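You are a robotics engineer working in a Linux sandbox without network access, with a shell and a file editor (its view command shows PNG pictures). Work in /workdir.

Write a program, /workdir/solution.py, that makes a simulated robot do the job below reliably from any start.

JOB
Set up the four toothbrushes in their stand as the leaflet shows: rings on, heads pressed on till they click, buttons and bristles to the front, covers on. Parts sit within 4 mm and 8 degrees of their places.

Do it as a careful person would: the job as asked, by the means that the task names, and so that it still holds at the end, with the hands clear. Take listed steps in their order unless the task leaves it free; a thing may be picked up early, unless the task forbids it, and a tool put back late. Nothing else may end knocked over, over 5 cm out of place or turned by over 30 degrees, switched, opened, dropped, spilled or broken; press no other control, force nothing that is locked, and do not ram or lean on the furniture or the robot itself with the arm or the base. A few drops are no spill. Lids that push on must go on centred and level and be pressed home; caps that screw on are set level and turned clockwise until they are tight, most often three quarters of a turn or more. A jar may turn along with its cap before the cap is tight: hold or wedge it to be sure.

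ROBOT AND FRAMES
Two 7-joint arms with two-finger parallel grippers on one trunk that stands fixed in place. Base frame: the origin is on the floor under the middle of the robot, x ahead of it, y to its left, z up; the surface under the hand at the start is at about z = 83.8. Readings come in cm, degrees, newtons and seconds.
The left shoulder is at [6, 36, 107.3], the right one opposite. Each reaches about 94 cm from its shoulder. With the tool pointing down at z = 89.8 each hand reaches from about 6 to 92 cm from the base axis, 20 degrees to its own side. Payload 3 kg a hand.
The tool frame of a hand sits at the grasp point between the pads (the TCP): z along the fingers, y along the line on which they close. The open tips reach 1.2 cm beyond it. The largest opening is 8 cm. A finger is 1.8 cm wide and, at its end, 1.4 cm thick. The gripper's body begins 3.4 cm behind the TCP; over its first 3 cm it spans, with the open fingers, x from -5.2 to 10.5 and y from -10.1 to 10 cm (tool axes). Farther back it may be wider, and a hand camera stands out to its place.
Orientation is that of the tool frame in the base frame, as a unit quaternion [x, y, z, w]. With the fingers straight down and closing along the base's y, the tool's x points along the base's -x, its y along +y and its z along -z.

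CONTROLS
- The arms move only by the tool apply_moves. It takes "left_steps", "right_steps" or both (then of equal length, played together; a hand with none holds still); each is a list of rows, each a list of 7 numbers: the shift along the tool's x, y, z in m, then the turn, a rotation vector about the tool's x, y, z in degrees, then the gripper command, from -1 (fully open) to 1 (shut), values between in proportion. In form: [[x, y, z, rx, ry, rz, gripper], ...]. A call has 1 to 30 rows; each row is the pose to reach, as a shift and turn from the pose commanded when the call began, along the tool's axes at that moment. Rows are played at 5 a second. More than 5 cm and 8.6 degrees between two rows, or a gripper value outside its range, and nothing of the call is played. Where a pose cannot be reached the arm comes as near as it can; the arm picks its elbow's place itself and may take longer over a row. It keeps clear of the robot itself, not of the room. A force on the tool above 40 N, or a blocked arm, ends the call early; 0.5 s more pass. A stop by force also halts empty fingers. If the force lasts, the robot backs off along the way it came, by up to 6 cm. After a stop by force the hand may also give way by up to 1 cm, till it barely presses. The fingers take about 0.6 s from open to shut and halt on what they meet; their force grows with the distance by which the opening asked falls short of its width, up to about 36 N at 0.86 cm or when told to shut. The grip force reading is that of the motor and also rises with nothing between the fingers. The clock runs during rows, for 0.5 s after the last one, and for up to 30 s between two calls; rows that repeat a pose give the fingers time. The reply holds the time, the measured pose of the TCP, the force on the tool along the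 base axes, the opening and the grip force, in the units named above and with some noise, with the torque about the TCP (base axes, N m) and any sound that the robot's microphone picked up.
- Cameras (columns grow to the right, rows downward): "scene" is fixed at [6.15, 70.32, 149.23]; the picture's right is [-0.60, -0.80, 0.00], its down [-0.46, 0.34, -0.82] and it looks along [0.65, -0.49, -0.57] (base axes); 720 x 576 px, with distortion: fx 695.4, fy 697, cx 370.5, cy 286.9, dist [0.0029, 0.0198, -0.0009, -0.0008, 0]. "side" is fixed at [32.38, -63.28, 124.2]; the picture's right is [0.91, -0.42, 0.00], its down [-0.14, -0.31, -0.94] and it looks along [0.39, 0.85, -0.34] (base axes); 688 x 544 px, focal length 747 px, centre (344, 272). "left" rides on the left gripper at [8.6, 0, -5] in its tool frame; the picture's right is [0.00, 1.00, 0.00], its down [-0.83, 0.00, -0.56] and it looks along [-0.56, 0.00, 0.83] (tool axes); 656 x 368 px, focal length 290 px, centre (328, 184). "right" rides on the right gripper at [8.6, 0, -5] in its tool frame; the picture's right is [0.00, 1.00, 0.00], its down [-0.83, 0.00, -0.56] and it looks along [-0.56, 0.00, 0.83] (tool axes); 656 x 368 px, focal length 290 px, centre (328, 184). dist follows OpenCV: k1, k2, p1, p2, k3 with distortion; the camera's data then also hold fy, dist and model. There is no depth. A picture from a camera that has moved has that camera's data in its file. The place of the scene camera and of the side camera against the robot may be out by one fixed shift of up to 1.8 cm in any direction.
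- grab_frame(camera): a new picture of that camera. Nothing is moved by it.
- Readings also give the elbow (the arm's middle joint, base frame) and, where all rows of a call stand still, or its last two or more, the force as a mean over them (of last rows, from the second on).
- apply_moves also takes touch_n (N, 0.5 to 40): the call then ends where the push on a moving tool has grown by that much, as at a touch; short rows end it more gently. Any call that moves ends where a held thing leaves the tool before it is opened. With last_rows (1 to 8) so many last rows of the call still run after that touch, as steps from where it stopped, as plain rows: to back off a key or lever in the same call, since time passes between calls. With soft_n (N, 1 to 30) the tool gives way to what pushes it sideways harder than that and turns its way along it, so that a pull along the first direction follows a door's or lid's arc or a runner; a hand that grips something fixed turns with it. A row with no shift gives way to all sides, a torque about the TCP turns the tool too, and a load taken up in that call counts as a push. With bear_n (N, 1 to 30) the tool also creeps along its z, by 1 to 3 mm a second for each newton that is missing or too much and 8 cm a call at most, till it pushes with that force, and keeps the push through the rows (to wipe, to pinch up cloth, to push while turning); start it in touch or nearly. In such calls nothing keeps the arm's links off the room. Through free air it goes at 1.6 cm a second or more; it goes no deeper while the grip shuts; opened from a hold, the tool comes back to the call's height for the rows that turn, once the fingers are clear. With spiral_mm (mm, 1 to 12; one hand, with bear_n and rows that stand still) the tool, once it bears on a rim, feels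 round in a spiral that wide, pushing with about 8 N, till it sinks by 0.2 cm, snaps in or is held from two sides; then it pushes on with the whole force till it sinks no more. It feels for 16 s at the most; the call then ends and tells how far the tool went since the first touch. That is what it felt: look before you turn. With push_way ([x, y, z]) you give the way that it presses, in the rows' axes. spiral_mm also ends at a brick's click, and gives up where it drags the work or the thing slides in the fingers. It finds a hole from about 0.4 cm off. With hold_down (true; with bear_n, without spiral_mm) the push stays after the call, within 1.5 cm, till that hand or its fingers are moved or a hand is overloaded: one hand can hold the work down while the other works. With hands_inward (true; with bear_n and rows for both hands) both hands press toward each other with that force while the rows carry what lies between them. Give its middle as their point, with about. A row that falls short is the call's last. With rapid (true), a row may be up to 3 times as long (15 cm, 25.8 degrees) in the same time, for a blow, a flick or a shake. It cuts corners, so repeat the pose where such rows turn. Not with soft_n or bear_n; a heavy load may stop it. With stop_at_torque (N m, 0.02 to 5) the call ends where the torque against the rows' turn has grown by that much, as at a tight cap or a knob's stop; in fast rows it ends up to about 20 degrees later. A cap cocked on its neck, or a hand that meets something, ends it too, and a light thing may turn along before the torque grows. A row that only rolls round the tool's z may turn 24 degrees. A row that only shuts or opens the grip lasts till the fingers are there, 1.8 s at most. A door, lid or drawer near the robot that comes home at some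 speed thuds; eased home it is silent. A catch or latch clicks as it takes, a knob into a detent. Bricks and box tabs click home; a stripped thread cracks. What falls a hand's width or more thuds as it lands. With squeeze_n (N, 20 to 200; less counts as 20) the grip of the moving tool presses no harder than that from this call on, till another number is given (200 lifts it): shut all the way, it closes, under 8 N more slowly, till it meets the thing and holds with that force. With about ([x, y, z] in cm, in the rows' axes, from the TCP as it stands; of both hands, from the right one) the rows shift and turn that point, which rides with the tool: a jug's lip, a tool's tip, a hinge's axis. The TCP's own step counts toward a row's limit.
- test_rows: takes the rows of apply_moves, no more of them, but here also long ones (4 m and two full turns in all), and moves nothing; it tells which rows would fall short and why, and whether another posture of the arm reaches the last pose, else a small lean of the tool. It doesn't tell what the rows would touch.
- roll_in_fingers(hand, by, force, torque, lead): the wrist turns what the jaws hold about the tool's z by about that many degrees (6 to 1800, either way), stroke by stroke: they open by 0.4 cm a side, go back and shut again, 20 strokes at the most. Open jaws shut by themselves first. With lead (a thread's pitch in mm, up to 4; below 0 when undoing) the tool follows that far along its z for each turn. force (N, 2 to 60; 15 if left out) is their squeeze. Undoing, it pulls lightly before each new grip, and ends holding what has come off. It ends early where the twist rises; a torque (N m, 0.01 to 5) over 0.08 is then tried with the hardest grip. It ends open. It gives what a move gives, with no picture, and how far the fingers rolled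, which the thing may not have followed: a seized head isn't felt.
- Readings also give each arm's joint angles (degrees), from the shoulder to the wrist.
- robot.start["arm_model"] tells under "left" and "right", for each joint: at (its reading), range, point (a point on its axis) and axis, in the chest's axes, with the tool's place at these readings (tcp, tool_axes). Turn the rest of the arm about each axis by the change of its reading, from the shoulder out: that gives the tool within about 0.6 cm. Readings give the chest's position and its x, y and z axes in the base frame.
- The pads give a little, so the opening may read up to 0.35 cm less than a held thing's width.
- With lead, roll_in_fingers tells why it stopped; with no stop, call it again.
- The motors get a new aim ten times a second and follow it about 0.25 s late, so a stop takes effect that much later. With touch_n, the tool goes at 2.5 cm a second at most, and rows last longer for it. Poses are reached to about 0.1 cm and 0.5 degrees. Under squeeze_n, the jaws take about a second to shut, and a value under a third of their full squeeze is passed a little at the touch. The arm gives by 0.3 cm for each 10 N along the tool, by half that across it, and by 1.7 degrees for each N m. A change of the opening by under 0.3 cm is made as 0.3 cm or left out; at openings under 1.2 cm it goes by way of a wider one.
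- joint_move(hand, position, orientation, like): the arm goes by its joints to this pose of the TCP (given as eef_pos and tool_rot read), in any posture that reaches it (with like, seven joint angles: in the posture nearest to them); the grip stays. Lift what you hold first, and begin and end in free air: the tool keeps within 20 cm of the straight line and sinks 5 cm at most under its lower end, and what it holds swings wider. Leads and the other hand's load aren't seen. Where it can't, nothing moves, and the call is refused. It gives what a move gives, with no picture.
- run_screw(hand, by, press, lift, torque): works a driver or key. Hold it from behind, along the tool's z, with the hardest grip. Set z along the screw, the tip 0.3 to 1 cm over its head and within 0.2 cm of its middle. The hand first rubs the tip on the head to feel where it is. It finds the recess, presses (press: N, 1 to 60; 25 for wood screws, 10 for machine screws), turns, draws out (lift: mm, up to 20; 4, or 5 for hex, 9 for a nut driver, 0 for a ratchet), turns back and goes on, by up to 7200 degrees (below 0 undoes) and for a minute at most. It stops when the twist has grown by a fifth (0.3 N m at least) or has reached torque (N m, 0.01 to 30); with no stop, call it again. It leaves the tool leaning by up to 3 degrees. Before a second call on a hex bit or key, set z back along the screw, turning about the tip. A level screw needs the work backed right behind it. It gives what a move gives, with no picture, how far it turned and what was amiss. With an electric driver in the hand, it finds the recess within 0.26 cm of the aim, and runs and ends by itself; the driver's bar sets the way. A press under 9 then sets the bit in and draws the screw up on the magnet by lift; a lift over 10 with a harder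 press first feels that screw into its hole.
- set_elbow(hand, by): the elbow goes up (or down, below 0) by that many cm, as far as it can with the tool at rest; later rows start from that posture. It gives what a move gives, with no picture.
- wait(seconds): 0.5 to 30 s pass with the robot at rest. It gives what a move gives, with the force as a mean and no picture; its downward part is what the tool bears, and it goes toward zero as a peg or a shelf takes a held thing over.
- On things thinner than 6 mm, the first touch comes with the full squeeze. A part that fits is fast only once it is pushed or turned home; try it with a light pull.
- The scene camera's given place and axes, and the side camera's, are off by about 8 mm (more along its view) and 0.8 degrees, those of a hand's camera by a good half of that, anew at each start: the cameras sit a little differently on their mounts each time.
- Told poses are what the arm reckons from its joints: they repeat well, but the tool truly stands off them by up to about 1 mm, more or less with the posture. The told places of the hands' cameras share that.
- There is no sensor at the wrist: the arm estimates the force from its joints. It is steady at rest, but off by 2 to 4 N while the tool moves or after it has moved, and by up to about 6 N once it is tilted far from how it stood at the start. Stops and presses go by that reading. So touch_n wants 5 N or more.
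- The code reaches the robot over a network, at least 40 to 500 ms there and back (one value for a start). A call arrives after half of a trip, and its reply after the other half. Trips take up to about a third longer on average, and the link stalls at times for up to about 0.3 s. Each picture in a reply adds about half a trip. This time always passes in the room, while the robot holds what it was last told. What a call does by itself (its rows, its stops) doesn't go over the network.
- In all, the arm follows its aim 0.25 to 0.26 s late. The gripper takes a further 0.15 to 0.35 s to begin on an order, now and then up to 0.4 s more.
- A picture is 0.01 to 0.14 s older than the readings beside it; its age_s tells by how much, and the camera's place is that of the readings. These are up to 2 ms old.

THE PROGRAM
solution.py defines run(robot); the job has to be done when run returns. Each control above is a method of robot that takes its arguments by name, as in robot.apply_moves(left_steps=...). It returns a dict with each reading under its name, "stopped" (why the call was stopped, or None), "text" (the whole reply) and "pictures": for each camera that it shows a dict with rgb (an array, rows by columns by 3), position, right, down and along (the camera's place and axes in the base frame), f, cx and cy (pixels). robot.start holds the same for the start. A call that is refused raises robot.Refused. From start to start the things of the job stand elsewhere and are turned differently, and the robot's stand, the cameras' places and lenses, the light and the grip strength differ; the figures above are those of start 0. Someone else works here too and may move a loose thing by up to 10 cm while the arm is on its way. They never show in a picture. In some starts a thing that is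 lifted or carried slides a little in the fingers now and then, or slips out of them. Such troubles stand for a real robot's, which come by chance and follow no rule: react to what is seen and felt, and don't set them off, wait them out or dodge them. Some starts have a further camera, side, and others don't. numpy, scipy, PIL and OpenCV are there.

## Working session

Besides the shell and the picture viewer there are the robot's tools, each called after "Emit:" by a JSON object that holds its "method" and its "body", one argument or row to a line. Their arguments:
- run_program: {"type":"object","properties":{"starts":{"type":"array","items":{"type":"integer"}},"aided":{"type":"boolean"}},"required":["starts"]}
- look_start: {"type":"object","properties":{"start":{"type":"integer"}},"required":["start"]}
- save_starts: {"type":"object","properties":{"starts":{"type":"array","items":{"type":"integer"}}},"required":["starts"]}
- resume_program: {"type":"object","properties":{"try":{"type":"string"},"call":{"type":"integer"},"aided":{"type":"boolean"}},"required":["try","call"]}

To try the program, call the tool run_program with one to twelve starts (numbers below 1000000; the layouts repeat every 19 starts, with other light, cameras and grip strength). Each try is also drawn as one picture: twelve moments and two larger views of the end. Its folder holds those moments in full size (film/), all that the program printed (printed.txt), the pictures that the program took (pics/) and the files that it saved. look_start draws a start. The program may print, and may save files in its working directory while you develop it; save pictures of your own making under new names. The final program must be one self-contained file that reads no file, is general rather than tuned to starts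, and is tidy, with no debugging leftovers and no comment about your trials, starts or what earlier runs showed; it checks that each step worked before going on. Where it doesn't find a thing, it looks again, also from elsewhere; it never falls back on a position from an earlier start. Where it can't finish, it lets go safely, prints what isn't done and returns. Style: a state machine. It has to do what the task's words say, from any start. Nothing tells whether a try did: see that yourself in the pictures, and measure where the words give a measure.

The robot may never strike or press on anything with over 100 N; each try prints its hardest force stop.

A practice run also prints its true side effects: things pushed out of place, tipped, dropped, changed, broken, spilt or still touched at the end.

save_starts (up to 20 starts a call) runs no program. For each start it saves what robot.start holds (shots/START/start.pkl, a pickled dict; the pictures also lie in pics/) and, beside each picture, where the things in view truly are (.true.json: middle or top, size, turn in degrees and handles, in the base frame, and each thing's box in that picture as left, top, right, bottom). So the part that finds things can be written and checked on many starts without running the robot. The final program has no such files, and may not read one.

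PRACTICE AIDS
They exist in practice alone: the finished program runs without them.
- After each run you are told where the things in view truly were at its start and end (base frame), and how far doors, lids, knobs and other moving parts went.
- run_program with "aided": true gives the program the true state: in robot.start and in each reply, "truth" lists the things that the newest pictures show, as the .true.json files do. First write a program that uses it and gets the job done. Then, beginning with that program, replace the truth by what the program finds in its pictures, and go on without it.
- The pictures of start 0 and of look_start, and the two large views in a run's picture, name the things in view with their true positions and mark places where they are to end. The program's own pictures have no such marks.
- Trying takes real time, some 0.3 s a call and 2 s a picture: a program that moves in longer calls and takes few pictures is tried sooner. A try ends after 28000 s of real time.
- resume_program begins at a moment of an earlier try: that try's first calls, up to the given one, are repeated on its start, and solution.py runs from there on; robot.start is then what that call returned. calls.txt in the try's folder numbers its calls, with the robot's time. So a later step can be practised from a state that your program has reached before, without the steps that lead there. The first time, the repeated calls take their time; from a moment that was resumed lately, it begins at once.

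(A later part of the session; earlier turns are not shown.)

```bash
cd /workdir; cat src/40_room.py
```

```text
# --------------------------------------------------------------------------- the room

KINDS = ("handle", "ring", "head", "cover")
SLOTS = range(len(HOLE_PLACES))
ROW_DISTANCE = 9.0
# kind in a tray's back row: radius and height of what it stands on, and of the peg in front of it
POSTS = {"handle": ((1.8, 2.0), (0.75, 1.2)), "head": ((0.25, 2.2), (0.95, 0.5))}


class Thing:
    """The stand or a part. `slot` is the number of the hole at which a part has been fitted.

    A cover is `in_doubt` while it isn't known which of its faces is the open one, and a fitted
    handle till its button has been seen at the front.
    """

    def __init__(self, kind, colour, frame, slot=None):
        self.kind = kind
        self.colour = colour
        self.shape = shape_of(kind, colour)
        self.frame = frame
        self.slot = slot
        self.in_doubt = False

    def __str__(self):
        return f"{self.colour} {self.kind}" if self.kind in ("handle", "ring") else self.kind

    @property
    def body(self):
        return self.shape, self.frame

    @property
    def place(self):
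        return apply(self.frame, self.shape.core)


class Room:
    """What is known of the counter and the things on it. A part in a hand isn't among `parts`."""

    def __init__(self):
        self.ground = Ground()
        self.stand = None
        self.parts = []
        self.posts = []
        self.colours = {"handle": HANDLE_COLOURS, "ring": RING_COLOURS,
                        "head": ("bristle",) * 4, "cover": ("blue",) * 4}

    def things(self):
        return [self.stand, *self.parts] if self.stand else list(self.parts)

    def bodies(self, *without):
        return [thing.body for thing in self.things() if thing not in without]

    def neighbours(self, thing):
        """The bodies that may hide a part of a thing."""
        return [other.body for other in self.things()
                if other is not thing and norm((other.place - thing.place)[:2]) < 16]

    def fitted(self, kind, slot):
        return next((part for part in self.parts if part.kind == kind and part.slot == slot), None)

    def loose(self, kind):
        return [part for part in self.parts if part.kind == kind and part.slot is None]

    def base(self, kind, slot):
        """The thing on which a part sits when it is fitted."""
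        return self.stand if kind == "handle" else self.fitted("head" if kind == "cover" else "handle", slot)

    def seat(self, kind, slot):
        base = self.base(kind, slot).frame
        if kind == "handle":
            return base @ pose((0, HOLE_PLACES[slot], HOLE_FLOOR))
        if kind == "ring":
            return base @ pose((0, 0, SHOULDER))
        to_front = wrap(yaw_of(self.stand.frame) - yaw_of(base))
        return base @ upright((0, 0, COLLAR) if kind == "head" else COVER_SEAT, to_front / 2)

    def open_steps(self):
        """(kind, slot) of all that is still to be fitted, in the leaflet's order."""
        return [(kind, slot) for kind in KINDS for slot in SLOTS if not self.fitted(kind, slot)]

    def shift_thing(self, thing, seen):
        """Takes a thing, with what is fitted to it, over the place where it was seen."""
        frame = levelled(seen, thing.shape.corners[:, 2].max())
        frame[2, 3] = thing.frame[2, 3]
        change, thing.frame = frame @ inverse(thing.frame), frame
        for part in self.parts:
            if part.slot is not None and self.base(part.kind, part.slot) is thing:
                self.shift_thing(part, change @ part.frame)

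    def askew(self, part):
        return wrap(yaw_of(part.frame) - yaw_of(self.stand.frame))

    def askew_brush(self, slot):
        """How far a brush is turned from the front, taking its button and its bristles together."""
        return np.mean([self.askew(part) for kind in ("handle", "head") if (part := self.fitted(kind, slot))])

    def take_off(self, parts):
        """Forgets fitted parts, and what was fitted to them."""
        self.parts = [part for part in self.parts if part not in parts]
        orphans = [part for part in self.parts if part.slot is not None and not self.base(part.kind, part.slot)]
        if orphans:
            self.take_off(orphans)

    def note_posts(self):
        """The trays' sockets and pegs hardly show; they lie in rows with the parts."""
        for kind, (under, ahead) in POSTS.items():
            feet = [part.frame[:3, 3] for part in self.loose(kind)
                    if self.ground.level(part.place) > self.ground.height and not fallen(part.frame)]
            known = sum(norm(foot - frame[:3, 3]) < 0.8 for foot in feet for _, frame in self.posts)
            if len(feet) >= 3 and known < 2:
                row = np.median([bearing(b - a) % 180 for a, b in itertools.combinations(feet, 2)])
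                self.posts = [post for post in self.posts if post[0] not in (post_shape(*under), post_shape(*ahead))]
                self.posts += [(post_shape(*under), pose(foot)) for foot in feet]
                self.posts += [(post_shape(*ahead), pose(foot + ROW_DISTANCE * heading(row + 90))) for foot in feet]


class Obstacles:
    """All that a hand has to keep clear of, less the things `without` and the posts under them."""

    def __init__(self, room, *without):
        self.ground = room.ground
        posts = [(shape, frame) for shape, frame in room.posts
                 if all(norm((frame - thing.frame)[:3, 3]) > 0.8 for thing in without)]
        clouds = [apply(frame, shape.cloud) for shape, frame in room.bodies(*without) + posts]
        self.points = np.vstack(clouds + [np.zeros((0, 3))])
        self.top = self.points[:, 2].max(initial=room.ground.height)

    def from_arm(self, arm, tool, gap):
        """Least distance from an arm with its tool at a pose."""
        posture, hand, ground = Posture(arm.shoulder, tool), gripper_shape(round(gap, 1)), self.ground
        near, corners = self.points[norm(self.points - apply(tool, (0, 0, -5))) < 15], apply(tool, hand.corners)
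        return min(hand.distance(apply(inverse(tool), near)), posture.distance(self.points[::12]) - 1,
                   ground.from_walls(corners).min() - 1, ground.under(corners, 0.4) + 0.35,
                   ground.under(apply(tool, HAND_CORNERS), 2.5) - 0.4)

    def from_load(self, shape, frame):
        near = self.points[norm(self.points - apply(frame, shape.middle)) < 10]
        corners = apply(frame, shape.corners)
        return min(shape.distance(apply(inverse(frame), near)), self.ground.from_walls(corners).min(),
                   self.ground.under(corners, 1.0) + 0.2)

    def in_passing(self, arm, tool):
        """The room that an arm would have with its tool at this pose. Its load may pass closer to things."""
        least = self.from_arm(arm, tool, arm.span)
        return min(least, 2 * self.from_load(arm.load.shape, tool @ arm.in_hand)) if arm.load else least


# --------------------------------------------------------------------------- routes

CLEARANCE = 1.3


def stations(first, second):
    """Poses from one to the other, near enough together to check the way by them."""
    distance, angle = apart(first, second)
    return [between(first, second, share) for share in np.linspace(0, 1, int(distance / 1.2 + angle / 6) + 2)]


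def cheapest_way(costs, first, last):
    """The numbers of the cells along the cheapest way over a map of costs."""
    number = np.arange(costs.size).reshape(costs.shape)
    links = ((number[:-1], number[1:], 1.0), (number[:, :-1], number[:, 1:], 1.0),
             (number[:-1, :-1], number[1:, 1:], 1.41), (number[:-1, 1:], number[1:, :-1], 1.41))
    heres, theres, lengths = np.hstack([[a.ravel(), b.ravel(), np.full(a.size, length)] for a, b, length in links])
    heres, theres = heres.astype(int), theres.astype(int)
    graph = coo_matrix((lengths * (costs.flat[heres] + costs.flat[theres]), (heres, theres)), (costs.size,) * 2)
    onward = csgraph.dijkstra(graph, directed=False, indices=last, return_predecessors=True)[1]
    way = [first]
    while way[-1] != last:
        way.append(onward[way[-1]])
    return way


class Route:
    """Finds poses by which a hand gets to `goal`."""

    def __init__(self, room, arm, goal):
        self.room = room
        self.arm = arm
        self.start, self.goal = arm.tool, goal
        self.obstacles = Obstacles(room)
        self.excess = max(0.0, *(Posture(arm.shoulder, end).excess + 0.3 for end in (self.start, goal)))
        first, last = (min(CLEARANCE, self.obstacles.in_passing(arm, end)) for end in (self.start, goal))
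        self.ends = [(self.start[:3, 3], min(0.7 * first, first) - 0.1), (goal[:3, 3], max(0.7 * last, -0.4) - 0.1)]
        self.whole_turns = min((0, -1, 1), key=self.roll_needed)

    def on_way(self, share, whole_turns):
        """A pose between start and goal. With a whole turn added the wrist goes the long way round."""
        return spun(between(self.start, self.goal, share), 360 * whole_turns * share)

    def roll_needed(self, whole_turns):
        postures = [Posture(self.arm.shoulder, self.on_way(share, whole_turns)) for share in np.linspace(0, 1, 25)]
        return round(max(ROLL_PLAY, *(abs(posture.roll - MIDDLE_ROLL) for posture in postures)))

    def find(self):
        """The poses, or None if there is no way."""
        if Posture(self.arm.shoulder, self.goal).excess > 0.3:
            return None
        if apart(self.start, self.goal)[0] < 3 and self.passable([self.goal], 0.6):
            return [self.goal]
        low = [self.low_way()] if self.arm.load else []
        for ways, share in ((low, 0.55), (self.high_ways(), 0.85), (low, 0.3), (self.high_ways(), 0.3)):
            for path in ways:
                if self.passable(path, share):
                    return path
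        return None

    def shortfall(self, tool, share=1.0):
        """How much is lacking at a pose of a share of the clearance. Less is asked near ends that have less."""
        asked = min(CLEARANCE, *(slack + 0.2 * norm(tool[:3, 3] - end) for end, slack in self.ends))
        return min(asked, share * asked) - self.obstacles.in_passing(self.arm, tool)

    def passable(self, path, share):
        poses = [tool for first, second in zip([self.start, *path], path) for tool in stations(first, second)[1:]]
        return all(Posture(self.arm.shoulder, tool).excess < self.excess and self.shortfall(tool, share) < 0
                   for tool in np.random.default_rng(0).permutation(poses))

    def high_ways(self):
        """Up, across and down. An empty hand crosses over everything."""
        arm, backs = self.arm, (0, 4.5, -4.5, 9, 14)
        lowest = max(self.start[2, 3], self.goal[2, 3], 0 if arm.load else self.obstacles.top + 3.5)
        shares = np.linspace(0, 1, 4 if self.whole_turns else 2)
        tools = {share: self.on_way(share, self.whole_turns) for share in shares}
        ways = itertools.product((0, 0.8, 2, 5, 9, 13, 17), backs, backs)
        for rise, *backs in sorted(ways, key=lambda way: way[0] + 0.4 * norm(way[1:])):
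            yield [*(shifted(tool, (-np.interp(share, (0, 1), backs), 0, lowest + rise - tool[2, 3]))
                     for share, tool in tools.items()), self.goal]

    def lane(self):
        """Points, seen from above, along a way over free ground and away from the counter's edge."""
        grid, ground, points = level_grid(1.0), self.room.ground, self.obstacles.points
        cells, size = grid.reshape(-1, 2), self.arm.load.shape.corners.max(0)
        ends = np.array([self.start[:2, 3], self.goal[:2, 3]])
        reach = norm(cells - self.arm.shoulder[:2]) - norm(ends - self.arm.shoulder[:2]).max()
        costs = (1 + 3 * ramp(cells[:, 0] - ground.edge, size[2] + 5, 0)
                 + 20 * ramp(ground.from_walls(cells), 8, 4) + 20 * ramp(reach, 0, 3)
                 + 5 * ramp(KDTree(points[:, :2]).query(cells)[0], size[1] + 2.2, size[1] + 0.6)
                 + 8 * ramp(KDTree(points[points[:, 2] > ground.height + 5, :2]).query(cells)[0], 4.5, 2.0))
        way = cells[cheapest_way(costs.reshape(grid.shape[:2]), *norm(cells - ends[:, None]).argmin(1))]
        way = np.vstack([ends[0], way[1:-1], ends[1]])
        for _ in range(3):
            way[1:-1] = (way[:-2] + 2 * way[1:-1] + way[2:]) / 4
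        return way

    def low_way(self):
        """Along the lane and as low as there is room, so that a load that slips has not far to fall."""
        lane = self.lane()
        run = np.cumsum([0, *norm(np.diff(lane, axis=0))])
        length = max(run[-1], abs(apart(self.start, self.goal)[1] - 360 * abs(self.whole_turns)) / 5, 2.0)
        shares, poses = np.linspace(0, 1, math.ceil(length) + 1), []
        for share in shares:
            tool = self.on_way(share, self.whole_turns)
            if 0 < share < 1:
                tool[:2, 3] = [np.interp(share * run[-1], run, column) for column in lane.T]
                tool[2, 3] -= self.room.ground.under(apply(tool @ self.arm.in_hand, self.arm.load.shape.corners), 1.0)
                while (lacking := self.shortfall(tool)) > 0.02 and tool[2, 3] < self.obstacles.top + 18:
                    tool[2, 3] += max(lacking / 2, 0.1)
            poses.append(tool)
        lows = np.array([tool[2, 3] for tool in poses])
        heights = (lows - 2.0 * np.maximum(np.abs(shares[:, None] - shares) * length - 1.05, 0)).max(1)
        return [*(raised(tool, height - tool[2, 3]) for tool, height in zip(poses, heights)), self.goal]


# --------------------------------------------------------------------------- choosing a grasp

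@dataclasses.dataclass(frozen=True)
class Grip:
    """How a kind of part is held and fitted."""

    heights: tuple  # of the tool over the part's foot, at a pitch of 0, 15, and 30 or more
    width: float  # the opening on the part
    opening: float  # the opening before it is taken
    release: float  # the opening after it is let go
    lift: float  # how far it has to rise to come free of its tray
    entry: float  # how far above its seat it comes free
    beyond: float  # how far past its seat the hand aims when it lowers it
    slack: float  # how far short of its seat it may stop without being pressed
    hover: float  # how far above the grasp the hand looks at it
    sides: tuple = (180,)  # bearings of the hand in its frame; 180 has the camera before its front
    spins: tuple = (0,)  # turns that leave it the same
    aside: float = 0.0  # how far before its seat it is looked at
    past: float = 0.0  # how far the tool reaches past its axis at a steep pitch
    waists: tuple = ()  # where on its axis it may be taken when it has fallen over; the first is the best
    girth: float = 0.0  # how thick it is there at the most
    swings: tuple = (90,)  # how far it may be tipped to come to stand

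    def grasp(self, side, pitch):
        """The tool's pose in the part's frame."""
        height = np.interp(abs(pitch), (0, 15, 30), self.heights)
        past = self.past * np.sign(pitch) * ramp(abs(pitch), 15, 30)
< truncated lines 294-321 >
...t fallen(frame):
        return frame
    towards = frame[:3, 0] if frame[2, 2] < -0.75 else -frame[:3, 2]
    return upright(apply(frame, (0, 0, GRIPS[kind].waists[0])), bearing(towards))


@dataclasses.dataclass
class Move:
    """Taking a part with one arm to the pose `target`: its seat at `slot`, or the counter if `relay`."""

    arm: Arm
    part: Thing
    grasp: np.ndarray
    target: np.ndarray
    way: tuple
    cost: float
    opening: float
    slot: int = 0
    relay: bool = False
    twists: int = 0
    oblique: float = 0.0  # how far the fingers turn a fallen part as they close

    @property
    def grip(self):
        return GRIPS[self.part.kind]

    @property
    def step(self):
        return self.part.kind, self.slot

    def at_part(self, above):
        return raised(footing(self.part.kind, self.part.frame) @ self.grasp, above)

    def in_hand(self, frame):
        """The part's pose in the hand, once the fingers have closed on it at the pose `frame`."""
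        return inverse(spun(footing(self.part.kind, frame) @ self.grasp, -self.oblique)) @ frame

    def at_target(self, above, turned=0.0):
        """The tool's pose with the held part this far above its target, and turned about its axis."""
        return spun(raised(self.target, above), turned) @ inverse(self.arm.in_hand)

    def over_target(self):
        return self.at_target(0.8 + self.grip.entry * (not self.relay))

    def before_target(self):
        """Where the held part doesn't hide its seat, and shows against something else."""
        tool = self.over_target()
        return shifted(tool, heading(bearing(tool[:3, 1]) + 90) * self.grip.aside * (not self.relay))


def strain(arm, tool, hover):
    """What it costs an arm to have its tool at a pose and above it; infinite if it can't."""
    low, high = Posture(arm.shoulder, tool), Posture(arm.shoulder, raised(tool, hover))
    if max(low.excess, high.excess, low.stretch + 0.6 - LONGEST_STRETCH, high.stretch + 0.2 - LONGEST_STRETCH,
           25 - low.bend, max(low.swivel, high.swivel) - 120) > 0:
        return np.inf
    return (3 * ramp(high.stretch, 64, LONGEST_STRETCH) ** 2 + 5 * ramp(high.lean, 3, -3)
            + abs(low.roll) / 200 + 2 * ramp(abs(low.roll - MIDDLE_ROLL), ROLL_PLAY - 20, ROLL_PLAY))


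class Planner:
    """Finds the easiest way to get a part from one pose to another. It shuns ways that have failed."""

    def __init__(self, room, arms, failed):
        self.room = room
        self.arms = arms
        self.failed = failed
        self.known = {}

    def options(self, grip, frame, arm, side, pitch):
        """(cost, spin, tool pose) of the ways in which an arm reaches a part at this pose with this grasp."""
        key = (grip, frame.tobytes(), arm.side, side, pitch)
            tools = [(spin, frame @ grip.grasp(side + spin, pitch)) for spin in grip.spins]
            self.known[key] = self.ranked(arm, grip, tools)

    @staticmethod
    def ranked(arm, grip, tools):
        options = [(strain(arm, tool, grip.hover), spin, tool) for spin, tool in tools]
        return sorted((option for option in options if option[0] < np.inf), key=lambda option: option[0])

    @staticmethod
    def first_clear(options, obstacles, arm, grip, gap):
        """Cost and spin of the cheapest option with room for the hand; little room adds to the cost."""
        best = (np.inf, None)
        for cost, spin, tool in options:
            if cost < best[0]:
                room = min(obstacles.from_arm(arm, raised(tool, rise), gap) for rise in (0, 1.2, 2.5, grip.hover))
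                if room > 0.12:
                    best = min(best, (cost + 1.5 * ramp(room, 0.8, 0.0), spin))
        return best

    def direct(self, part, start, end, cramped=False):
        """The easiest move from the pose `start` to the pose `end` with one grasp, or None.

        In a `cramped` place the fingers open less and the hand may lean further.
        """
        grip, obstacles, ways = GRIPS[part.kind], Obstacles(self.room, part), []
        opening = grip.release if cramped else grip.opening
        for arm, side, pitch in itertools.product(self.arms, grip.sides, PITCHES + STEEP_PITCHES * cramped):
            taking = self.options(grip, start, arm, side, pitch)
            putting = self.options(grip, end, arm, side, pitch) if taking else []
            if putting:
                way = (str(part), arm.side, side, pitch)
                cost = abs(pitch) / 20 + (pitch < 0) / 2 + 2 * (pitch > 30) + 3 * ramp(abs(wrap(side - 180)), 0, 60)
                cost += 3 * self.failed.count(way)
                ways.append((cost + taking[0][0] + putting[0][0], cost, arm, way, taking, putting))
        best = None
        for least, cost, arm, way, taking, putting in sorted(ways, key=lambda each: each[0]):
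            if best and least >= best.cost:
                break
            key = (part, start.tobytes(), way, opening)
                self.known[key] = self.first_clear(taking, obstacles, arm, grip, opening)
            take_cost, take_spin = self.known[key]
            if take_cost == np.inf:
                continue
            put_cost, put_spin = self.first_clear(putting, obstacles, arm, grip, grip.release)
            cost += take_cost + put_cost
            if cost < (best.cost if best else np.inf):
                grasp = grip.grasp(way[2] + take_spin, way[3])
                best = Move(arm, part, grasp, spun(end, put_spin - take_spin), way, cost, opening)
        return best

    def turning(self, handle):
        """A move that takes hold of a fitted handle where it is, or None."""
        seat = self.room.seat("handle", handle.slot)
        move = self.direct(handle, seat, seat, cramped=True)
        return move and dataclasses.replace(move, slot=handle.slot)

    def free_spots(self, part, near, count=16):
        """(cost, point) of places with room round them: near a point, but not near the counter's edge."""
        ground, obstacles, spots = self.room.ground, Obstacles(self.room, part), []
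        cells = level_grid(1.0).reshape(-1, 2)
        points = np.column_stack([cells, ground.level(cells)])
        flat = ground.level(cells[:, None] + circle(2.2, count=8)[:, :2]) == points[:, 2:]
        usable = flat.all(1) & ((ground.bare[cell_of(cells)] > 2) | (points[:, 2] > ground.height))
        room, height = KDTree(obstacles.points[:, :2]).query(cells)[0], part.shape.corners[:, 2].max()
        usable &= (room > 3.2) & (ground.from_walls(points) > 5)
        risks = 4 * ramp(cells[:, 0] - ground.edge, height + 3, 2) + 1.5 * ramp(room, 8, 3.2)
        for index in sorted(np.flatnonzero(usable), key=lambda index: risks[index] + norm(points[index] - near) / 5):
            if len(spots) < count and all(norm(points[index] - spot) > 3.5 for _, spot in spots):
                spots.append((risks[index], points[index]))
        return spots

    def middle(self, point):
        """The place on the counter half way from a point to where both arms reach well."""
        ahead = np.mean([arm.shoulder for arm in self.arms], axis=0) + [60, 0, 0]
        return np.append((point + ahead)[:2] / 2, self.room.ground.height)

    def by_relay(self, part, seat, cramped=False):
        """A move that stands the part where a second one can take it to its seat, or None."""
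        best, yaws = None, (180,) if part.kind == "ring" else range(90, 271, 30)
        for risk, point in self.free_spots(part, self.middle(seat[:3, 3])):
            for yaw in yaws:
                spot = upright(point, yaw)
                first = self.direct(part, part.frame, spot, cramped)
                second = first and self.direct(part, spot, seat)
                if second and (best is None or first.cost + second.cost + risk < best.cost):
                    best = dataclasses.replace(first, cost=first.cost + second.cost + risk, relay=True)
            if best and best.cost < 9:
                break
        return best

    def fallen_grasps(self, part, frame, waist, sides, pitches):
        """Moves, so far without a target, that take a part which lies at this pose; the cheapest first."""
        grip, obstacles, base = GRIPS[part.kind], Obstacles(self.room, part), footing(part.kind, frame)
        point, moves = apply(frame, (0, 0, waist)), []
        short = min(self.room.ground.level(point, 2.5), point[2] - 0.5) + FINGER_TIP + 0.42 - point[2]
        for arm, side, pitch in itertools.product(self.arms, sides, pitches):
            oblique = wrap(side, 90 if part.kind == "cover" else 180)
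            slant = math.radians(abs(oblique))
            opening = (grip.girth + 1.1) / math.cos(slant) + 1.8 * math.tan(slant)
            depth = max(0.95 * (part.kind == "cover"), short / math.cos(math.radians(pitch)))
            grasp = tool_pose(apply(inverse(base), point), side + 180 * (pitch < 0), pitch) @ pose((0, 0, -depth))
            points = apply(inverse(base @ grasp) @ frame, part.shape.cloud)
            fits = opening < 8 and min(piece.distance(points).min() for piece in HAND_BODY) > 0.2
            options = self.ranked(arm, grip, [(0, base @ grasp)] if fits else [])
            cost, way = self.first_clear(options, obstacles, arm, grip, opening)[0], (str(part), arm.side, side, pitch)
            if cost < np.inf:
                cost += abs(oblique) / 10 + 3 * self.failed.count(way)
                moves.append(Move(arm, part, grasp, None, way, cost, opening, relay=True, oblique=oblique))
        return sorted(moves, key=lambda move: move.cost)

    def stand_up(self, part, frame, slants=(0,)):
        """A move that tips a part up from this pose onto a free spot, or None. One that is upside down takes two."""
        grip, obstacles, best = GRIPS[part.kind], Obstacles(self.room, part), None
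        sides = [spin + slant for spin in (grip.spins if frame[2, 2] < -0.75 else (0,)) for slant in slants]
        moves = self.fallen_grasps(part, frame, grip.waists[0], sides, TIPPING_PITCHES)
        spots = self.free_spots(part, frame[:3, 3]) if moves else []
        for move, swing in itertools.product(moves, grip.swings):
            in_hand, pitch = move.in_hand(frame), move.way[3]
            tipped = tool_pose((0, 0, 0), 0, pitch - np.sign(pitch) * swing) @ in_hand
            tipped = levelled(tipped) if swing == 90 else tipped
            tipped[:3, 3] -= [*apply(tipped, part.shape.middle)[:2], apply(tipped, part.shape.corners)[:, 2].min()]
            for risk, point in spots:
                least = move.cost + risk + norm(point - frame[:3, 3]) / 10 + (90 - swing) / 10
                if best is None or least < best.cost:
                    tools = [(yaw, upright(point, yaw) @ tipped @ inverse(in_hand)) for yaw in range(0, 360, 20)]
                    more, yaw = self.first_clear(self.ranked(move.arm, grip, tools), obstacles, move.arm, grip,
                                                 grip.opening)
                    if least + more < (best.cost if best else np.inf):
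                        best = dataclasses.replace(move, target=upright(point, yaw) @ tipped, cost=least + more)
        return best

    def shift(self, part):
        """A move that takes a fallen part, as it lies, to where it can be tipped up even if it rolls. Or None."""
        grip, obstacles, ground = GRIPS[part.kind], Obstacles(self.room, part), self.room.ground
        grasps = (self.fallen_grasps(part, part.frame, waist, range(0, 360, 15), SHIFTING_PITCHES)
                  for waist in grip.waists)
        moves = next(filter(None, grasps), [])
        lying, best = inverse(footing(part.kind, part.frame)) @ part.frame, (0, None)
        for (_, point), yaw in itertools.product(self.free_spots(part, self.middle(part.place)), range(0, 360, 30)):
            target = upright(point, yaw) @ lying
            corners = apply(target, part.shape.corners)
            target[2, 3] -= ground.under(corners, 0)
            if (np.ptp(ground.level(corners, 1.0)) > 0 or corners[:, 0].min() < ground.edge + 3
                    or obstacles.from_load(part.shape, raised(target, 2)) < 1):
                continue
            for move in moves[:12]:
                options = self.ranked(move.arm, grip, [(0, target @ inverse(move.in_hand(part.frame)))])
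                if self.first_clear(options, obstacles, move.arm, grip, grip.opening)[0] < np.inf:
                    rolled = (shifted(target, by * grip.girth * heading(yaw + 90)) for by in (0, -0.5, 0.5))
                    chances = len(list(itertools.takewhile(lambda frame: self.stand_up(part, frame), rolled)))
                    best = max(best, (chances, dataclasses.replace(move, target=target)), key=lambda each: each[0])
                    break
            if best[0] == 3:
                break
        return best[1]

    def next_move(self, kind, slots):
        """Shares the loose parts out among the slots and gives the hardest of the moves, or None."""
        parts, moves = self.room.loose(kind), {}
        costs = np.full((len(parts), len(slots)), 1000.0)
        for (row, part), (column, slot) in itertools.product(enumerate(parts), enumerate(slots)):
            if part.colour == self.room.colours[kind][slot]:
                move = None if fallen(part.frame) else self.direct(part, part.frame, self.room.seat(kind, slot))
                costs[row, column] = move.cost if move else 2 * RELAY_COST
                moves[row, column] = move
        pairs = [pair for pair in zip(*linear_sum_assignment(costs)) if pair in moves]
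        for row, column in sorted(pairs, key=lambda pair: -costs[pair]):
            part, seat = parts[row], self.room.seat(kind, slots[column])
            if fallen(part.frame):
                move = self.stand_up(part, part.frame, SLANTS) or self.shift(part)
            else:
                move = moves[row, column] or self.by_relay(part, seat) or self.by_relay(part, seat, cramped=True)
            if move:
                return dataclasses.replace(move, slot=slots[column])
        return None

    def onward(self, move, to_seat):
        """How a move goes on with the part as it is held now: to its seat or to the counter. Or None."""
        arm, grip, obstacles = move.arm, move.grip, Obstacles(self.room)
        spots = self.free_spots(move.part, (arm.tool @ arm.in_hand)[:3, 3])
        ends = itertools.chain([(self.room.seat(*move.step), grip.spins, False)] * to_seat,
                               ((pose(point), range(0, 360, 15), True) for _, point in spots))
        for end, spins, relay in ends:
            options = self.ranked(arm, grip, [(spin, spun(end, spin) @ inverse(arm.in_hand)) for spin in spins])
            spin = self.first_clear(options, obstacles, arm, grip, grip.release)[1]
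            if spin is not None:
                return dataclasses.replace(move, target=spun(end, spin), relay=relay)
        return None
```

Emit:
{"method": "run_program", "body": {
  "starts": [28,47],
  "aided": true
}}

```text
start 28: the program ran to its end; ended at 691 s after 260 calls; force stops 0; side effects: none; picture: runs/041_start28/film.png
truly, at the start (base frame, cm): toothbrush stand middle [73.9, 5.1, 85.6], turned 2.0 degrees; teal toothbrush handle middle [76.9, 30.8, 92.0], turned -88.0 degrees; yellow marker ring middle [67.7, 37.1, 85.0], turned -88.0 degrees; blue brush cover middle [69.5, -13.3, 85.8], turned -85.0 degrees; black toothbrush handle middle [76.5, 44.0, 92.0], turned -88.0 degrees; red marker ring middle [68.1, 23.9, 85.0], turned -88.0 degrees; blue brush cover middle [70.1, -19.9, 85.8], turned -85.0 degrees; pink toothbrush handle middle [77.1, 24.2, 92.0], turned -88.0 degrees; green marker ring middle [67.6, 43.7, 85.0], turned -88.0 degrees; blue brush cover middle [70.0, -28.4, 85.8], turned 101.0 degrees; purple toothbrush handle middle [76.7, 37.4, 92.0], turned -88.0 degrees; orange marker ring middle [67.9, 30.5, 85.0], turned -88.0 degrees; blue brush cover middle [71.3, -33.0, 85.8], turned -85.0 degrees; white brush head middle [78.3, -12.5, 88.2], turned -85.0 degrees; white brush head middle [79.0, -19.1, 88.2], turned -45.0 degrees; white brush head middle [79.6, -25.6, 88.2], turned -115.0 degrees
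truly, at the end (base frame, cm): toothbrush stand middle [73.9, 5.0, 85.6], turned 2.0 degrees; teal toothbrush handle middle [66.4, 4.7, 92.1], turned 1.0 degrees; yellow marker ring middle [67.7, 37.1, 85.0], turned -88.0 degrees; blue brush cover middle [69.5, -13.3, 85.8], turned -85.0 degrees; black toothbrush handle middle [71.4, 4.9, 92.1], turned 1.0 degrees; red marker ring middle [68.1, 23.9, 85.0], turned -88.0 degrees; blue brush cover middle [70.1, -19.9, 85.8], turned -85.0 degrees; pink toothbrush handle middle [76.4, 5.0, 92.1], turned 8.0 degrees; green marker ring middle [67.6, 43.7, 85.0], turned -88.0 degrees; blue brush cover middle [70.0, -28.4, 85.8], turned 101.0 degrees; purple toothbrush handle middle [81.4, 5.3, 92.1], turned 3.0 degrees; orange marker ring middle [67.9, 30.5, 85.0], turned -88.0 degrees; blue brush cover middle [71.3, -33.0, 85.8], turned -85.0 degrees; white brush head middle [78.3, -12.5, 88.2], turned -85.0 degrees; white brush head middle [79.0, -19.1, 88.2], turned -45.0 degrees; white brush head middle [79.6, -25.6, 88.2], turned -115.0 degrees
Setback: the purple handle slid in the fingers.
Not done: the ring of brush 1 from the left isn't fitted.
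Not done: the ring of brush 2 from the left isn't fitted.
Not done: the ring of brush 3 from the left isn't fitted.
Not done: the ring of brush 4 from the left isn't fitted.
Not done: the head of brush 1 from the left isn't fitted.
Not done: the head of brush 2 from the left isn't fitted.
Not done: the head of brush 3 from the left isn't fitted.
Not done: the head of brush 4 from the left isn't fitted.
Not done: the cover of brush 1 from the left isn't fitted.
Not done: the cover of brush 2 from the left isn't fitted.
Not done: the cover of brush 3 from the left isn't fitted.
Not done: the cover of brush 4 from the left isn't fitted.

start 47: the program ran to its end; ended at 999 s after 434 calls; force stops 0; side effects: none; picture: runs/041_start47/film.png
truly, at the start (base frame, cm): toothbrush stand middle [73.9, 5.1, 85.6], turned 2.0 degrees; teal toothbrush handle middle [76.9, 30.7, 92.0], turned -88.0 degrees; yellow marker ring middle [67.7, 37.1, 85.0], turned -88.0 degrees; blue brush cover middle [69.5, -13.3, 85.8], turned -85.0 degrees; black toothbrush handle middle [76.6, 43.9, 92.0], turned -88.0 degrees; red marker ring middle [68.1, 23.9, 85.0], turned -88.0 degrees; blue brush cover middle [70.1, -19.9, 85.8], turned -85.0 degrees; pink toothbrush handle middle [77.1, 24.1, 92.0], turned -88.0 degrees; green marker ring middle [67.6, 43.7, 85.0], turned -88.0 degrees; blue brush cover middle [70.0, -28.5, 85.8], turned 101.0 degrees; purple toothbrush handle middle [76.7, 37.3, 92.0], turned -88.0 degrees; orange marker ring middle [67.9, 30.5, 85.0], turned -88.0 degrees; blue brush cover middle [71.3, -33.0, 85.8], turned -85.0 degrees; white brush head middle [78.3, -12.5, 88.2], turned -85.0 degrees; white brush head middle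 [79.0, -19.1, 88.2], turned -45.0 degrees; white brush head middle [79.6, -25.6, 88.2], turned -115.0 degrees
truly, at the end (base frame, cm): toothbrush stand middle [73.8, 5.0, 85.6], turned 2.0 degrees; teal toothbrush handle middle [66.4, 4.7, 92.1], turned 1.0 degrees; yellow marker ring middle [67.7, 37.1, 85.0], turned -88.0 degrees; blue brush cover middle [69.5, -13.3, 85.8], turned -85.0 degrees; black toothbrush handle middle [71.4, 4.9, 92.1], turned 1.0 degrees; red marker ring middle [68.1, 23.9, 85.0], turned -88.0 degrees; blue brush cover middle [70.1, -19.9, 85.8], turned -85.0 degrees; pink toothbrush handle middle [76.3, 5.1, 92.1], turned -1.0 degrees; green marker ring middle [67.6, 43.7, 85.0], turned -88.0 degrees; blue brush cover middle [70.0, -28.5, 85.8], turned 101.0 degrees; purple toothbrush handle middle [81.3, 5.3, 92.1], turned 3.0 degrees; orange marker ring middle [67.9, 30.5, 85.0], turned -88.0 degrees; blue brush cover middle [71.3, -33.0, 85.8], turned -85.0 degrees; white brush head middle [78.3, -12.5, 88.2], turned -85.0 degrees; white brush head middle [79.0, -19.1, 88.2], turned -45.0 degrees; white brush head middle [79.6, -25.6, 88.2], turned -115.0 degrees
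Not done: the ring of brush 1 from the left isn't fitted.
Not done: the ring of brush 2 from the left isn't fitted.
Not done: the ring of brush 3 from the left isn't fitted.
Not done: the ring of brush 4 from the left isn't fitted.
Not done: the head of brush 1 from the left isn't fitted.
Not done: the head of brush 2 from the left isn't fitted.
Not done: the head of brush 3 from the left isn't fitted.
Not done: the head of brush 4 from the left isn't fitted.
Not done: the cover of brush 1 from the left isn't fitted.
Not done: the cover of brush 2 from the left isn't fitted.
Not done: the cover of brush 3 from the left isn't fitted.
Not done: the cover of brush 4 from the left isn't fitted.
```

```bash
cd /workdir; grep -n -E "^==|seek_button|face|twist|!!|sight_fitted.*pink" runs/041_start28/dev.txt | cut -c1-200 | tail -60
```

```text
3:== call 28 t=66 cpu=38 purple handle at [76.67 37.34 84.62] -> 3  left side -120 pitch 25 cost 4.8
7:  !! grasp Setback('the purple handle slid in the fingers')
22:  face
24:    seek_button #30 purple handle turn 110 askew 110 err [0.04 0.01 0.05] -69 lean 0.0/0
26:  twist
29:  twist
32:  twist
35:  twist
38:  face
40:    seek_button #36 purple handle turn 110 askew 110 err [-0.02 -0.06  0.05] 41 lean 0.0/0
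42:  twist
45:  twist
48:  twist
51:  twist
54:  face
56:    seek_button #42 purple handle turn -45 askew -44 err [ 0.07 -0.07  0.04] -0 lean 0.1/0
58:  twist
61:  twist
64:  face
66:    seek_button #46 purple handle turn 0 askew 1 err [ 0.   -0.04  0.04] 1 lean 0.0/0
67:== call 190 t=501 cpu=72 pink handle at [77.04 24.06 84.62] -> 2  left side -90 pitch 10 cost 4.5
73:    sight_fitted #49 pink handle s 0.83/195 own 0.89 b 0.50 d [ 0.07 -0.06 -0.03] -0 err [ 0.02 -0.01  0.02] -6 lean 0.2/0
74:  face
75:    sight_fitted #50 pink handle s 0.84/229 own 0.87 b 0.81 d [-0.09  0.09  0.  ] 6 err [-0.04  0.09  0.05] 0 lean 0.1/0
76:    seek_button #50 pink handle turn -3 askew 3 err [-0.03  0.08  0.05] -3 lean 0.1/0
77:== call 210 t=551 cpu=74 black handle at [76.54 43.9  84.61] -> 1  left side -45 pitch 0 cost 3.0
84:  face
86:    seek_button #54 black handle turn -0 askew -1 err [ 0.04 -0.03  0.02] 0 lean 0.1/0
87:== call 233 t=612 cpu=75 teal handle at [76.84 30.75 84.61] -> 0  left side -45 pitch 0 cost 2.8
94:  face
96:    seek_button #58 teal handle turn -0 askew -1 err [0.08 0.03 0.02] -0 lean 0.1/0
```

```bash
cd /workdir; export OMP_NUM_THREADS=1; cat dev/rv.py; cat dev/bt.py; cat dev/stat.py; grep -h seek_button runs/04[01]*/dev.txt | cut -c1-140
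```

```text
import sys; sys.path.insert(0,'/workdir/dev')
from util import *
class FA: pass
def load(run):
    D=pickle.load(open(sorted(glob.glob(f'/workdir/runs/{run}*/log.pkl'))[0],'rb')); cams={}
    for s,(e,g) in D['cams'].items(): cams[s]=Camera(); cams[s].error=e; cams[s].gain=g
    D['cam']=cams; return D
def plain(D,i):
    l=D['log'][i]; return View(l['picture'],D['cam'][l['side']],l['tool'],l['gap'])
def surveys(D):
    out=[]; last=None
    for i,l in enumerate(D['log']):
        if l['state']=='survey':
            if last!=i-1: out.append([])
            out[-1].append(i); last=i
    return out
def ground(D):
    if 'G' not in D:
        G=D['G']=Ground(); G.add_points(D['bare']); S=surveys(D)
        if 'ground' in D: vars(G).update(D['ground'])
        elif S: G.map_out([plain(D,i) for i in S[0]])
        else: G.off_tray=G.off_tray+50
    return D['G']
def state(D,i):
    l=D['log'][i]; R=Room(); R.ground=ground(D); R.ground.backdrop=D['backdrop']
    for k,c,f,s in l['things']:
        t=Thing(k,c,f,s)
        if k=='stand': R.stand=t
        else: R.parts.append(t)
    a=Arm.__new__(Arm); a.side=l['side']; a.sign=1 if a.side=='left' else -1; a.shoulder=np.array([6,36*a.sign,107.3]); a.camera=D['cam'][a.side]
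    a.readings={a.side+'_eef_pos':l['tool'][:3,3],a.side+'_tool_rot':Rotation.from_matrix(l['tool'][:3,:3]).as_quat(),a.side+'_finger_gap':l['gap']}; a.load=None; a.grip=1-l['gap']/4
    if a.side in l['loads']:
        k,c,ih=l['loads'][a.side]; a.load=Thing(k,c,None); a.in_hand=ih
    v=View(l['picture'],a.camera,l['tool'],l['gap'],a.held_body())
    return R,a,v
def full(v,items,others=(),scale=2):
    im=cv2.resize(v.raw,None,fx=scale,fy=scale,interpolation=cv2.INTER_CUBIC)
    for shape,frame in items:
        pts,px,nr,inner,outer=outline(v,shape,frame,[o for o in others if o[1] is not frame])
        if len(px):
            o,w=edge_candidates(v,px,nr,inner,outer,2); ok=((np.abs(o)<1)&(w>.15)).any(1)
            for p,k in zip((px+.5)*scale-.5,ok): cv2.circle(im,tuple(np.round(p).astype(int)),1,(0,255,0) if k else (255,0,0),-1)
    return im
def save(im,name='/tmp/v.png'): cv2.imwrite(name,im[:,:,::-1])
if __name__=='__main__':
    D=load(sys.argv[1]); ims=[]
    for i in map(int,sys.argv[2:]):
        R,a,v=state(D,i); B=R.bodies()+([a.held_body()] if a.load else []); v.load=None
        ims.append(full(v,B,B,2 if len(sys.argv)==3 else 1))
    while len(ims)>1 and len(ims)%2: ims.append(ims[0]*0)
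    save(ims[0] if len(ims)==1 else np.vstack([np.hstack(ims[i:i+2]) for i in range(0,len(ims),2)]))
"""button visibility: bt.py run-globs"""
import sys; sys.path.insert(0,'/workdir/dev')
from reg import *
rows=[]
def cosb(fr,v):
    to=apply(inverse(fr),v.eye)-[1.38,0,8.7]; return to[0]/norm(to)
rng=np.random.default_rng(0)
for name,D in runs(sys.argv[1:]):
    for i,l in enumerate(D['log']):
        if l['state'] not in('approach','verify') or not l['truth']: continue
        R,a,v=state(D,i)
        hs=[p for p in R.parts if p.kind=='handle' and not fallen(p.frame) and norm(apply(p.frame,(0,0,18))-v.tool[:3,3])<2.2 and not (p.slot is not None and R.fitted('ring',p.slot))]
        if not hs: continue
        th=hs[0]; e,y=terr(l,th,th.frame)
        if np.isnan(y): continue
        th.frame=spun(th.frame,-y); true=th.frame.copy(); c=cosb(true,v)
        f=sight_fitted(R,th,v); th.frame=spun(f.frame,rng.uniform(60,300)); th.frame=sight_fitted(R,th,v).frame
        fr=[x for t in range(0,360,15) if cosb(x:=spun(th.frame,t),v)>.22]
        fs=sorted([fit(th.shape,x,[v],resting(th.shape,.15,8)(x),R.neighbours(th),reach=.45) for x in fr],key=lambda f:-f.support_of('button'))
        g=fs[0]; sec=max([x.support_of('button') for x in fs if abs(wrap(yaw_of(x.frame)-yaw_of(true)))>15],default=0)
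        rows.append((c,bearing(apply(inverse(true),v.eye)),f.support_of('button'),g.support_of('button'),wrap(yaw_of(g.frame)-yaw_of(true)),sec,th.colour,l['state'],name[1:]+':'+str(i)))
rows.sort()
for r in rows:
    if r[0]<.2 and r[3]>.25 or r[0]>=.2 and (r[2]<.5 or r[3]<.6 or abs(r[4])>5 or r[5]>.4): print('cos %.2f brg %4.0f b %.2f | seek b %.2f err %4.0f wrong %.2f %s %s %s'%r)
print(len(rows),sum(r[0]<.2 for r in rows))
"""statistics over hook logs: stat.py run-globs"""
import sys,re,glob,collections,numpy as np,pickle
S=collections.defaultdict(list)
for g in sys.argv[1:]:
  for f in sorted(glob.glob(f'/workdir/runs/{g}/dev.txt')):
    name=f.split('/')[-2]; cur=None; n=0
    for l in open(f):
        if l.startswith('== call'): cur=next(k for k in ('handle','ring','head','cover') if k in l); n=0; head=l
        m=re.search(r'sight_(held|fitted) #(\d+) (?:\w+ )?(handle|ring|head|cover|stand) s ([\d.]+)/\d+(?: own ([\d.]+))?',l)
        if m: S[m[1],m[3]].append((float(m[4]),name,m[2]))
        if "'touch_n'" in l:
            n+=1
            if n>2+(cur=='head'): print('extra touch',name,head[:60].strip(),l[10:150].strip())
for k,v in S.items():
    v.sort(); print(k,len(v),'median',v[len(v)//2][0],'worst',v[:4])
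    seek_button #15 purple handle turn 110 askew 110 err [ 0.15 -0.01  0.05] -70 lean 0.0/0
    seek_button #16 purple handle turn 0 askew 110 err [ 0.05 -0.01  0.05] -70 lean 0.0/0
    seek_button #17 purple handle turn 30 askew 110 err [-0.08 -0.    0.05] -41 lean 0.0/0
    seek_button #18 purple handle turn 30 askew 110 err [-0.03 -0.05  0.05] -10 lean 0.0/0
    seek_button #19 purple handle turn 30 askew 110 err [0.03 0.04 0.05] 20 lean 0.0/0
    seek_button #20 purple handle turn -17 askew 63 err [-0.    0.    0.04] 2 lean 0.0/0
    seek_button #21 purple handle turn 0 askew 30 err [ 0.04 -0.    0.02] -1 lean 0.1/0
    seek_button #22 purple handle turn 0 askew 1 err [0.08 0.04 0.03] -0 lean 0.0/0
    seek_button #25 teal handle turn 105 askew 110 err [ 0.06 -0.02  0.05] -129 lean 0.0/0
    seek_button #26 teal handle turn 30 askew 110 err [ 0.01 -0.01  0.05] -99 lean 0.0/0
    seek_button #27 teal handle turn 30 askew 110 err [0.1  0.06 0.05] -68 lean 0.0/0
    seek_button #28 teal handle turn 30 askew 110 err [ 0.04 -0.04  0.05] -39 lean 0.0/0
    seek_button #29 teal handle turn 30 askew 110 err [0.05 0.   0.05] -9 lean 0.0/0
    seek_button #30 teal handle turn 30 askew 110 err [ 0.07 -0.06  0.05] 22 lean 0.0/0
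    seek_button #31 teal handle turn -178 askew -98 err [0.1  0.07 0.04] -156 lean 0.1/0
    seek_button #32 teal handle turn 178 askew 110 err [-0.01  0.03  0.05] 22 lean 0.0/0
    seek_button #33 teal handle turn 30 askew 110 err [ 0.01 -0.03  0.05] 52 lean 0.0/0
    seek_button #34 teal handle turn -56 askew 24 err [0.05 0.   0.04] -4 lean 0.1/0
    seek_button #35 teal handle turn 2 askew 5 err [0.08 0.   0.04] 1 lean 0.1/0
    seek_button #36 teal handle turn 0 askew -1 err [-0.   -0.    0.04] 0 lean 0.2/0
    seek_button #40 pink handle turn 55 askew 58 err [0.05 0.03 0.06] -4 lean 0.3/0
    seek_button #41 pink handle turn 0 askew 30 err [0.12 0.05 0.03] -1 lean 0.1/0
    seek_button #42 pink handle turn 0 askew 2 err [0.12 0.02 0.04] 0 lean 0.1/0
    seek_button #46 black handle turn -0 askew -2 err [ 0.06 -0.03  0.05] -2 lean 0.1/0
    seek_button #14 purple handle turn 110 askew 110 err [0.01 0.05 0.05] -72 lean 0.0/0
    seek_button #15 purple handle turn -108 askew -26 err [-0.01  0.04  0.05] -178 lean 0.1/0
    seek_button #16 purple handle turn 110 askew 110 err [-0.02  0.04  0.05] -68 lean 0.0/0
    seek_button #17 purple handle turn 26 askew 110 err [0.   0.06 0.05] -38 lean 0.0/0
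    seek_button #18 purple handle turn -107 askew -26 err [-0.03 -0.01  0.05] -144 lean 0.1/0
    seek_button #19 purple handle turn 109 askew 110 err [0.01 0.01 0.05] -34 lean 0.0/0
    seek_button #20 purple handle turn 27 askew 110 err [-0.01 -0.01  0.05] -5 lean 0.0/0
    seek_button #21 purple handle turn -0 askew 86 err [-0.02  0.07  0.05] 1 lean 0.1/0
    seek_button #22 purple handle turn -0 askew 56 err [-0.02  0.05  0.05] 1 lean 0.1/0
    seek_button #23 purple handle turn -0 askew 25 err [-0.02  0.06  0.05] -0 lean 0.0/0
    seek_button #24 purple handle turn -0 askew -0 err [-0.01  0.02  0.05] 1 lean 0.0/0
    seek_button #27 teal handle turn 111 askew 110 err [0.06 0.06 0.05] -133 lean 0.0/0
    seek_button #28 teal handle turn 30 askew 110 err [0.01 0.01 0.05] -103 lean 0.0/0
    seek_button #29 teal handle turn 30 askew 110 err [0.03 0.05 0.05] -73 lean 0.0/0
    seek_button #30 teal handle turn 30 askew 110 err [-0.01  0.1  -0.05] -43 lean 0.0/0
    seek_button #31 teal handle turn 30 askew 110 err [0.07 0.04 0.05] -13 lean 0.0/0
    seek_button #32 teal handle turn 30 askew 110 err [0.02 0.09 0.05] 16 lean 0.0/0
    seek_button #33 teal handle turn 30 askew 110 err [0.07 0.07 0.05] 46 lean 0.0/0
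    seek_button #34 teal handle turn 30 askew 110 err [0.   0.05 0.05] 77 lean 0.0/0
    seek_button #35 teal handle turn -76 askew 4 err [0.03 0.04 0.05] 0 lean 0.0/0
    seek_button #38 pink handle turn -66 askew -66 err [0.03 0.1  0.05] -136 lean 0.2/0
    seek_button #39 pink handle turn -27 askew -63 err [-0.05  0.02  0.05] -163 lean 0.3/0
    seek_button #40 pink handle turn 143 askew 110 err [0.06 0.02 0.05] -20 lean 0.0/0
    seek_button #41 pink handle turn 30 askew 110 err [0.05 0.05 0.05] 10 lean 0.0/0
    seek_button #42 pink handle turn -26 askew 54 err [0.01 0.07 0.05] -16 lean 0.3/0
    seek_button #43 pink handle turn 8 askew 43 err [0.   0.1  0.04] 3 lean 0.1/0
    seek_button #44 pink handle turn -0 askew 11 err [0.04 0.08 0.04] 1 lean 0.1/0
    seek_button #45 pink handle turn -0 askew -1 err [0.02 0.09 0.04] 0 lean 0.0/0
    seek_button #49 black handle turn -0 askew -0 err [-0.    0.04  0.05] -1 lean 0.1/0
    seek_button #15 purple handle turn 112 askew 110 err [ 0.09 -0.02  0.05] -70 lean 0.0/0
    seek_button #21 purple handle turn 110 askew 110 err [-0.04 -0.1   0.05] 41 lean 0.0/0
    seek_button #27 purple handle turn -41 askew -41 err [ 0.02 -0.06  0.03] 0 lean 0.1/0
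    seek_button #31 purple handle turn 0 askew 1 err [-0.01 -0.08  0.02] 0 lean 0.1/0
    seek_button #35 pink handle turn -0 askew 1 err [-0.01  0.    0.05] -60 lean 0.1/0
    seek_button #38 teal handle turn 103 askew 110 err [-0.04  0.01  0.05] -121 lean 0.0/0
    seek_button #39 teal handle turn 30 askew 110 err [-0.01 -0.04  0.05] -91 lean 0.0/0
    seek_button #40 teal handle turn 30 askew 110 err [-0.06 -0.07  0.05] -61 lean 0.0/0
    seek_button #41 teal handle turn 30 askew 110 err [-0.04 -0.03  0.05] -31 lean 0.0/0
    seek_button #42 teal handle turn 30 askew 110 err [-0.08  0.02  0.05] -1 lean 0.0/0
    seek_button #43 teal handle turn 30 askew 110 err [-0.01 -0.05  0.05] 30 lean 0.0/0
    seek_button #44 teal handle turn 30 askew 110 err [-0.08 -0.06  0.05] 59 lean 0.0/0
    seek_button #45 teal handle turn 30 askew 110 err [-0.02 -0.01  0.05] 89 lean 0.0/0
    seek_button #46 teal handle turn -88 askew -8 err [-0.07 -0.02  0.05] 1 lean 0.1/0
    seek_button #47 teal handle turn -0 askew -0 err [-0.04  0.02  0.06] 1 lean 0.1/0
    seek_button #51 black handle turn -57 askew -57 err [-0.01  0.03  0.04] 0 lean 0.1/0
    seek_button #52 black handle turn -0 askew -26 err [-0.1  -0.    0.05] 1 lean 0.2/0
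    seek_button #53 black handle turn 0 askew 1 err [-0.07  0.02  0.05] 3 lean 0.1/0
    seek_button #30 purple handle turn 110 askew 110 err [0.04 0.01 0.05] -69 lean 0.0/0
    seek_button #36 purple handle turn 110 askew 110 err [-0.02 -0.06  0.05] 41 lean 0.0/0
    seek_button #42 purple handle turn -45 askew -44 err [ 0.07 -0.07  0.04] -0 lean 0.1/0
    seek_button #46 purple handle turn 0 askew 1 err [ 0.   -0.04  0.04] 1 lean 0.0/0
    seek_button #50 pink handle turn -3 askew 3 err [-0.03  0.08  0.05] -3 lean 0.1/0
    seek_button #54 black handle turn -0 askew -1 err [ 0.04 -0.03  0.02] 0 lean 0.1/0
    seek_button #58 teal handle turn -0 askew -1 err [0.08 0.03 0.02] -0 lean 0.1/0
    seek_button #15 purple handle turn 110 askew 110 err [0.07 0.05 0.05] -69 lean 0.0/0
    seek_button #21 purple handle turn 105 askew 110 err [0.01 0.01 0.05] 40 lean 0.0/0
    seek_button #27 purple handle turn -40 askew -41 err [0.19 0.11 0.07] -1 lean 0.2/0
    seek_button #31 purple handle turn -0 askew 0 err [0.14 0.21 0.08] -0 lean 0.2/0
    seek_button #35 pink handle turn -99 askew -98 err [-0.03  0.09  0.07] -176 lean 0.0/0
    seek_button #41 pink handle turn 12 askew 13 err [-0.09  0.02  0.08] -164 lean 0.1/0
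    seek_button #44 pink handle turn -102 askew -101 err [-0.02 -0.    0.09] 94 lean 0.1/0
    seek_button #50 pink handle turn -98 askew -98 err [-0.07  0.02  0.08] -5 lean 0.1/0
    seek_button #55 pink handle turn -0 askew -3 err [-0.05  0.05  0.06] 0 lean 0.0/0
    seek_button #59 teal handle turn 106 askew 110 err [0.07 0.08 0.05] -127 lean 0.0/0
    seek_button #60 teal handle turn -65 askew 45 err [0.1  0.06 0.05] 168 lean 0.0/0
    seek_button #61 teal handle turn 96 askew 110 err [0.07 0.12 0.05] -98 lean 0.0/0
    seek_button #62 teal handle turn -36 askew 44 err [0.01 0.04 0.05] -134 lean 0.0/0
    seek_button #63 teal handle turn 96 askew 110 err [0.01 0.07 0.05] -37 lean 0.0/0
    seek_button #64 teal handle turn 30 askew 110 err [0.04 0.1  0.05] -8 lean 0.0/0
    seek_button #65 teal handle turn -41 askew 39 err [0.07 0.05 0.05] -49 lean 0.1/0
    seek_button #66 teal handle turn 99 askew 110 err [-0.02  0.04  0.05] 52 lean 0.0/0
    seek_button #67 teal handle turn -51 askew 29 err [0.04 0.07 0.05] 1 lean 0.1/0
    seek_button #68 teal handle turn 0 askew 0 err [0.07 0.08 0.06] 2 lean 0.0/0
    seek_button #73 black handle turn -58 askew -55 err [0.05 0.21 0.07] -1 lean 0.1/0
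    seek_button #77 black handle turn 0 askew -1 err [0.04 0.19 0.07] 0 lean 0.2/0
```

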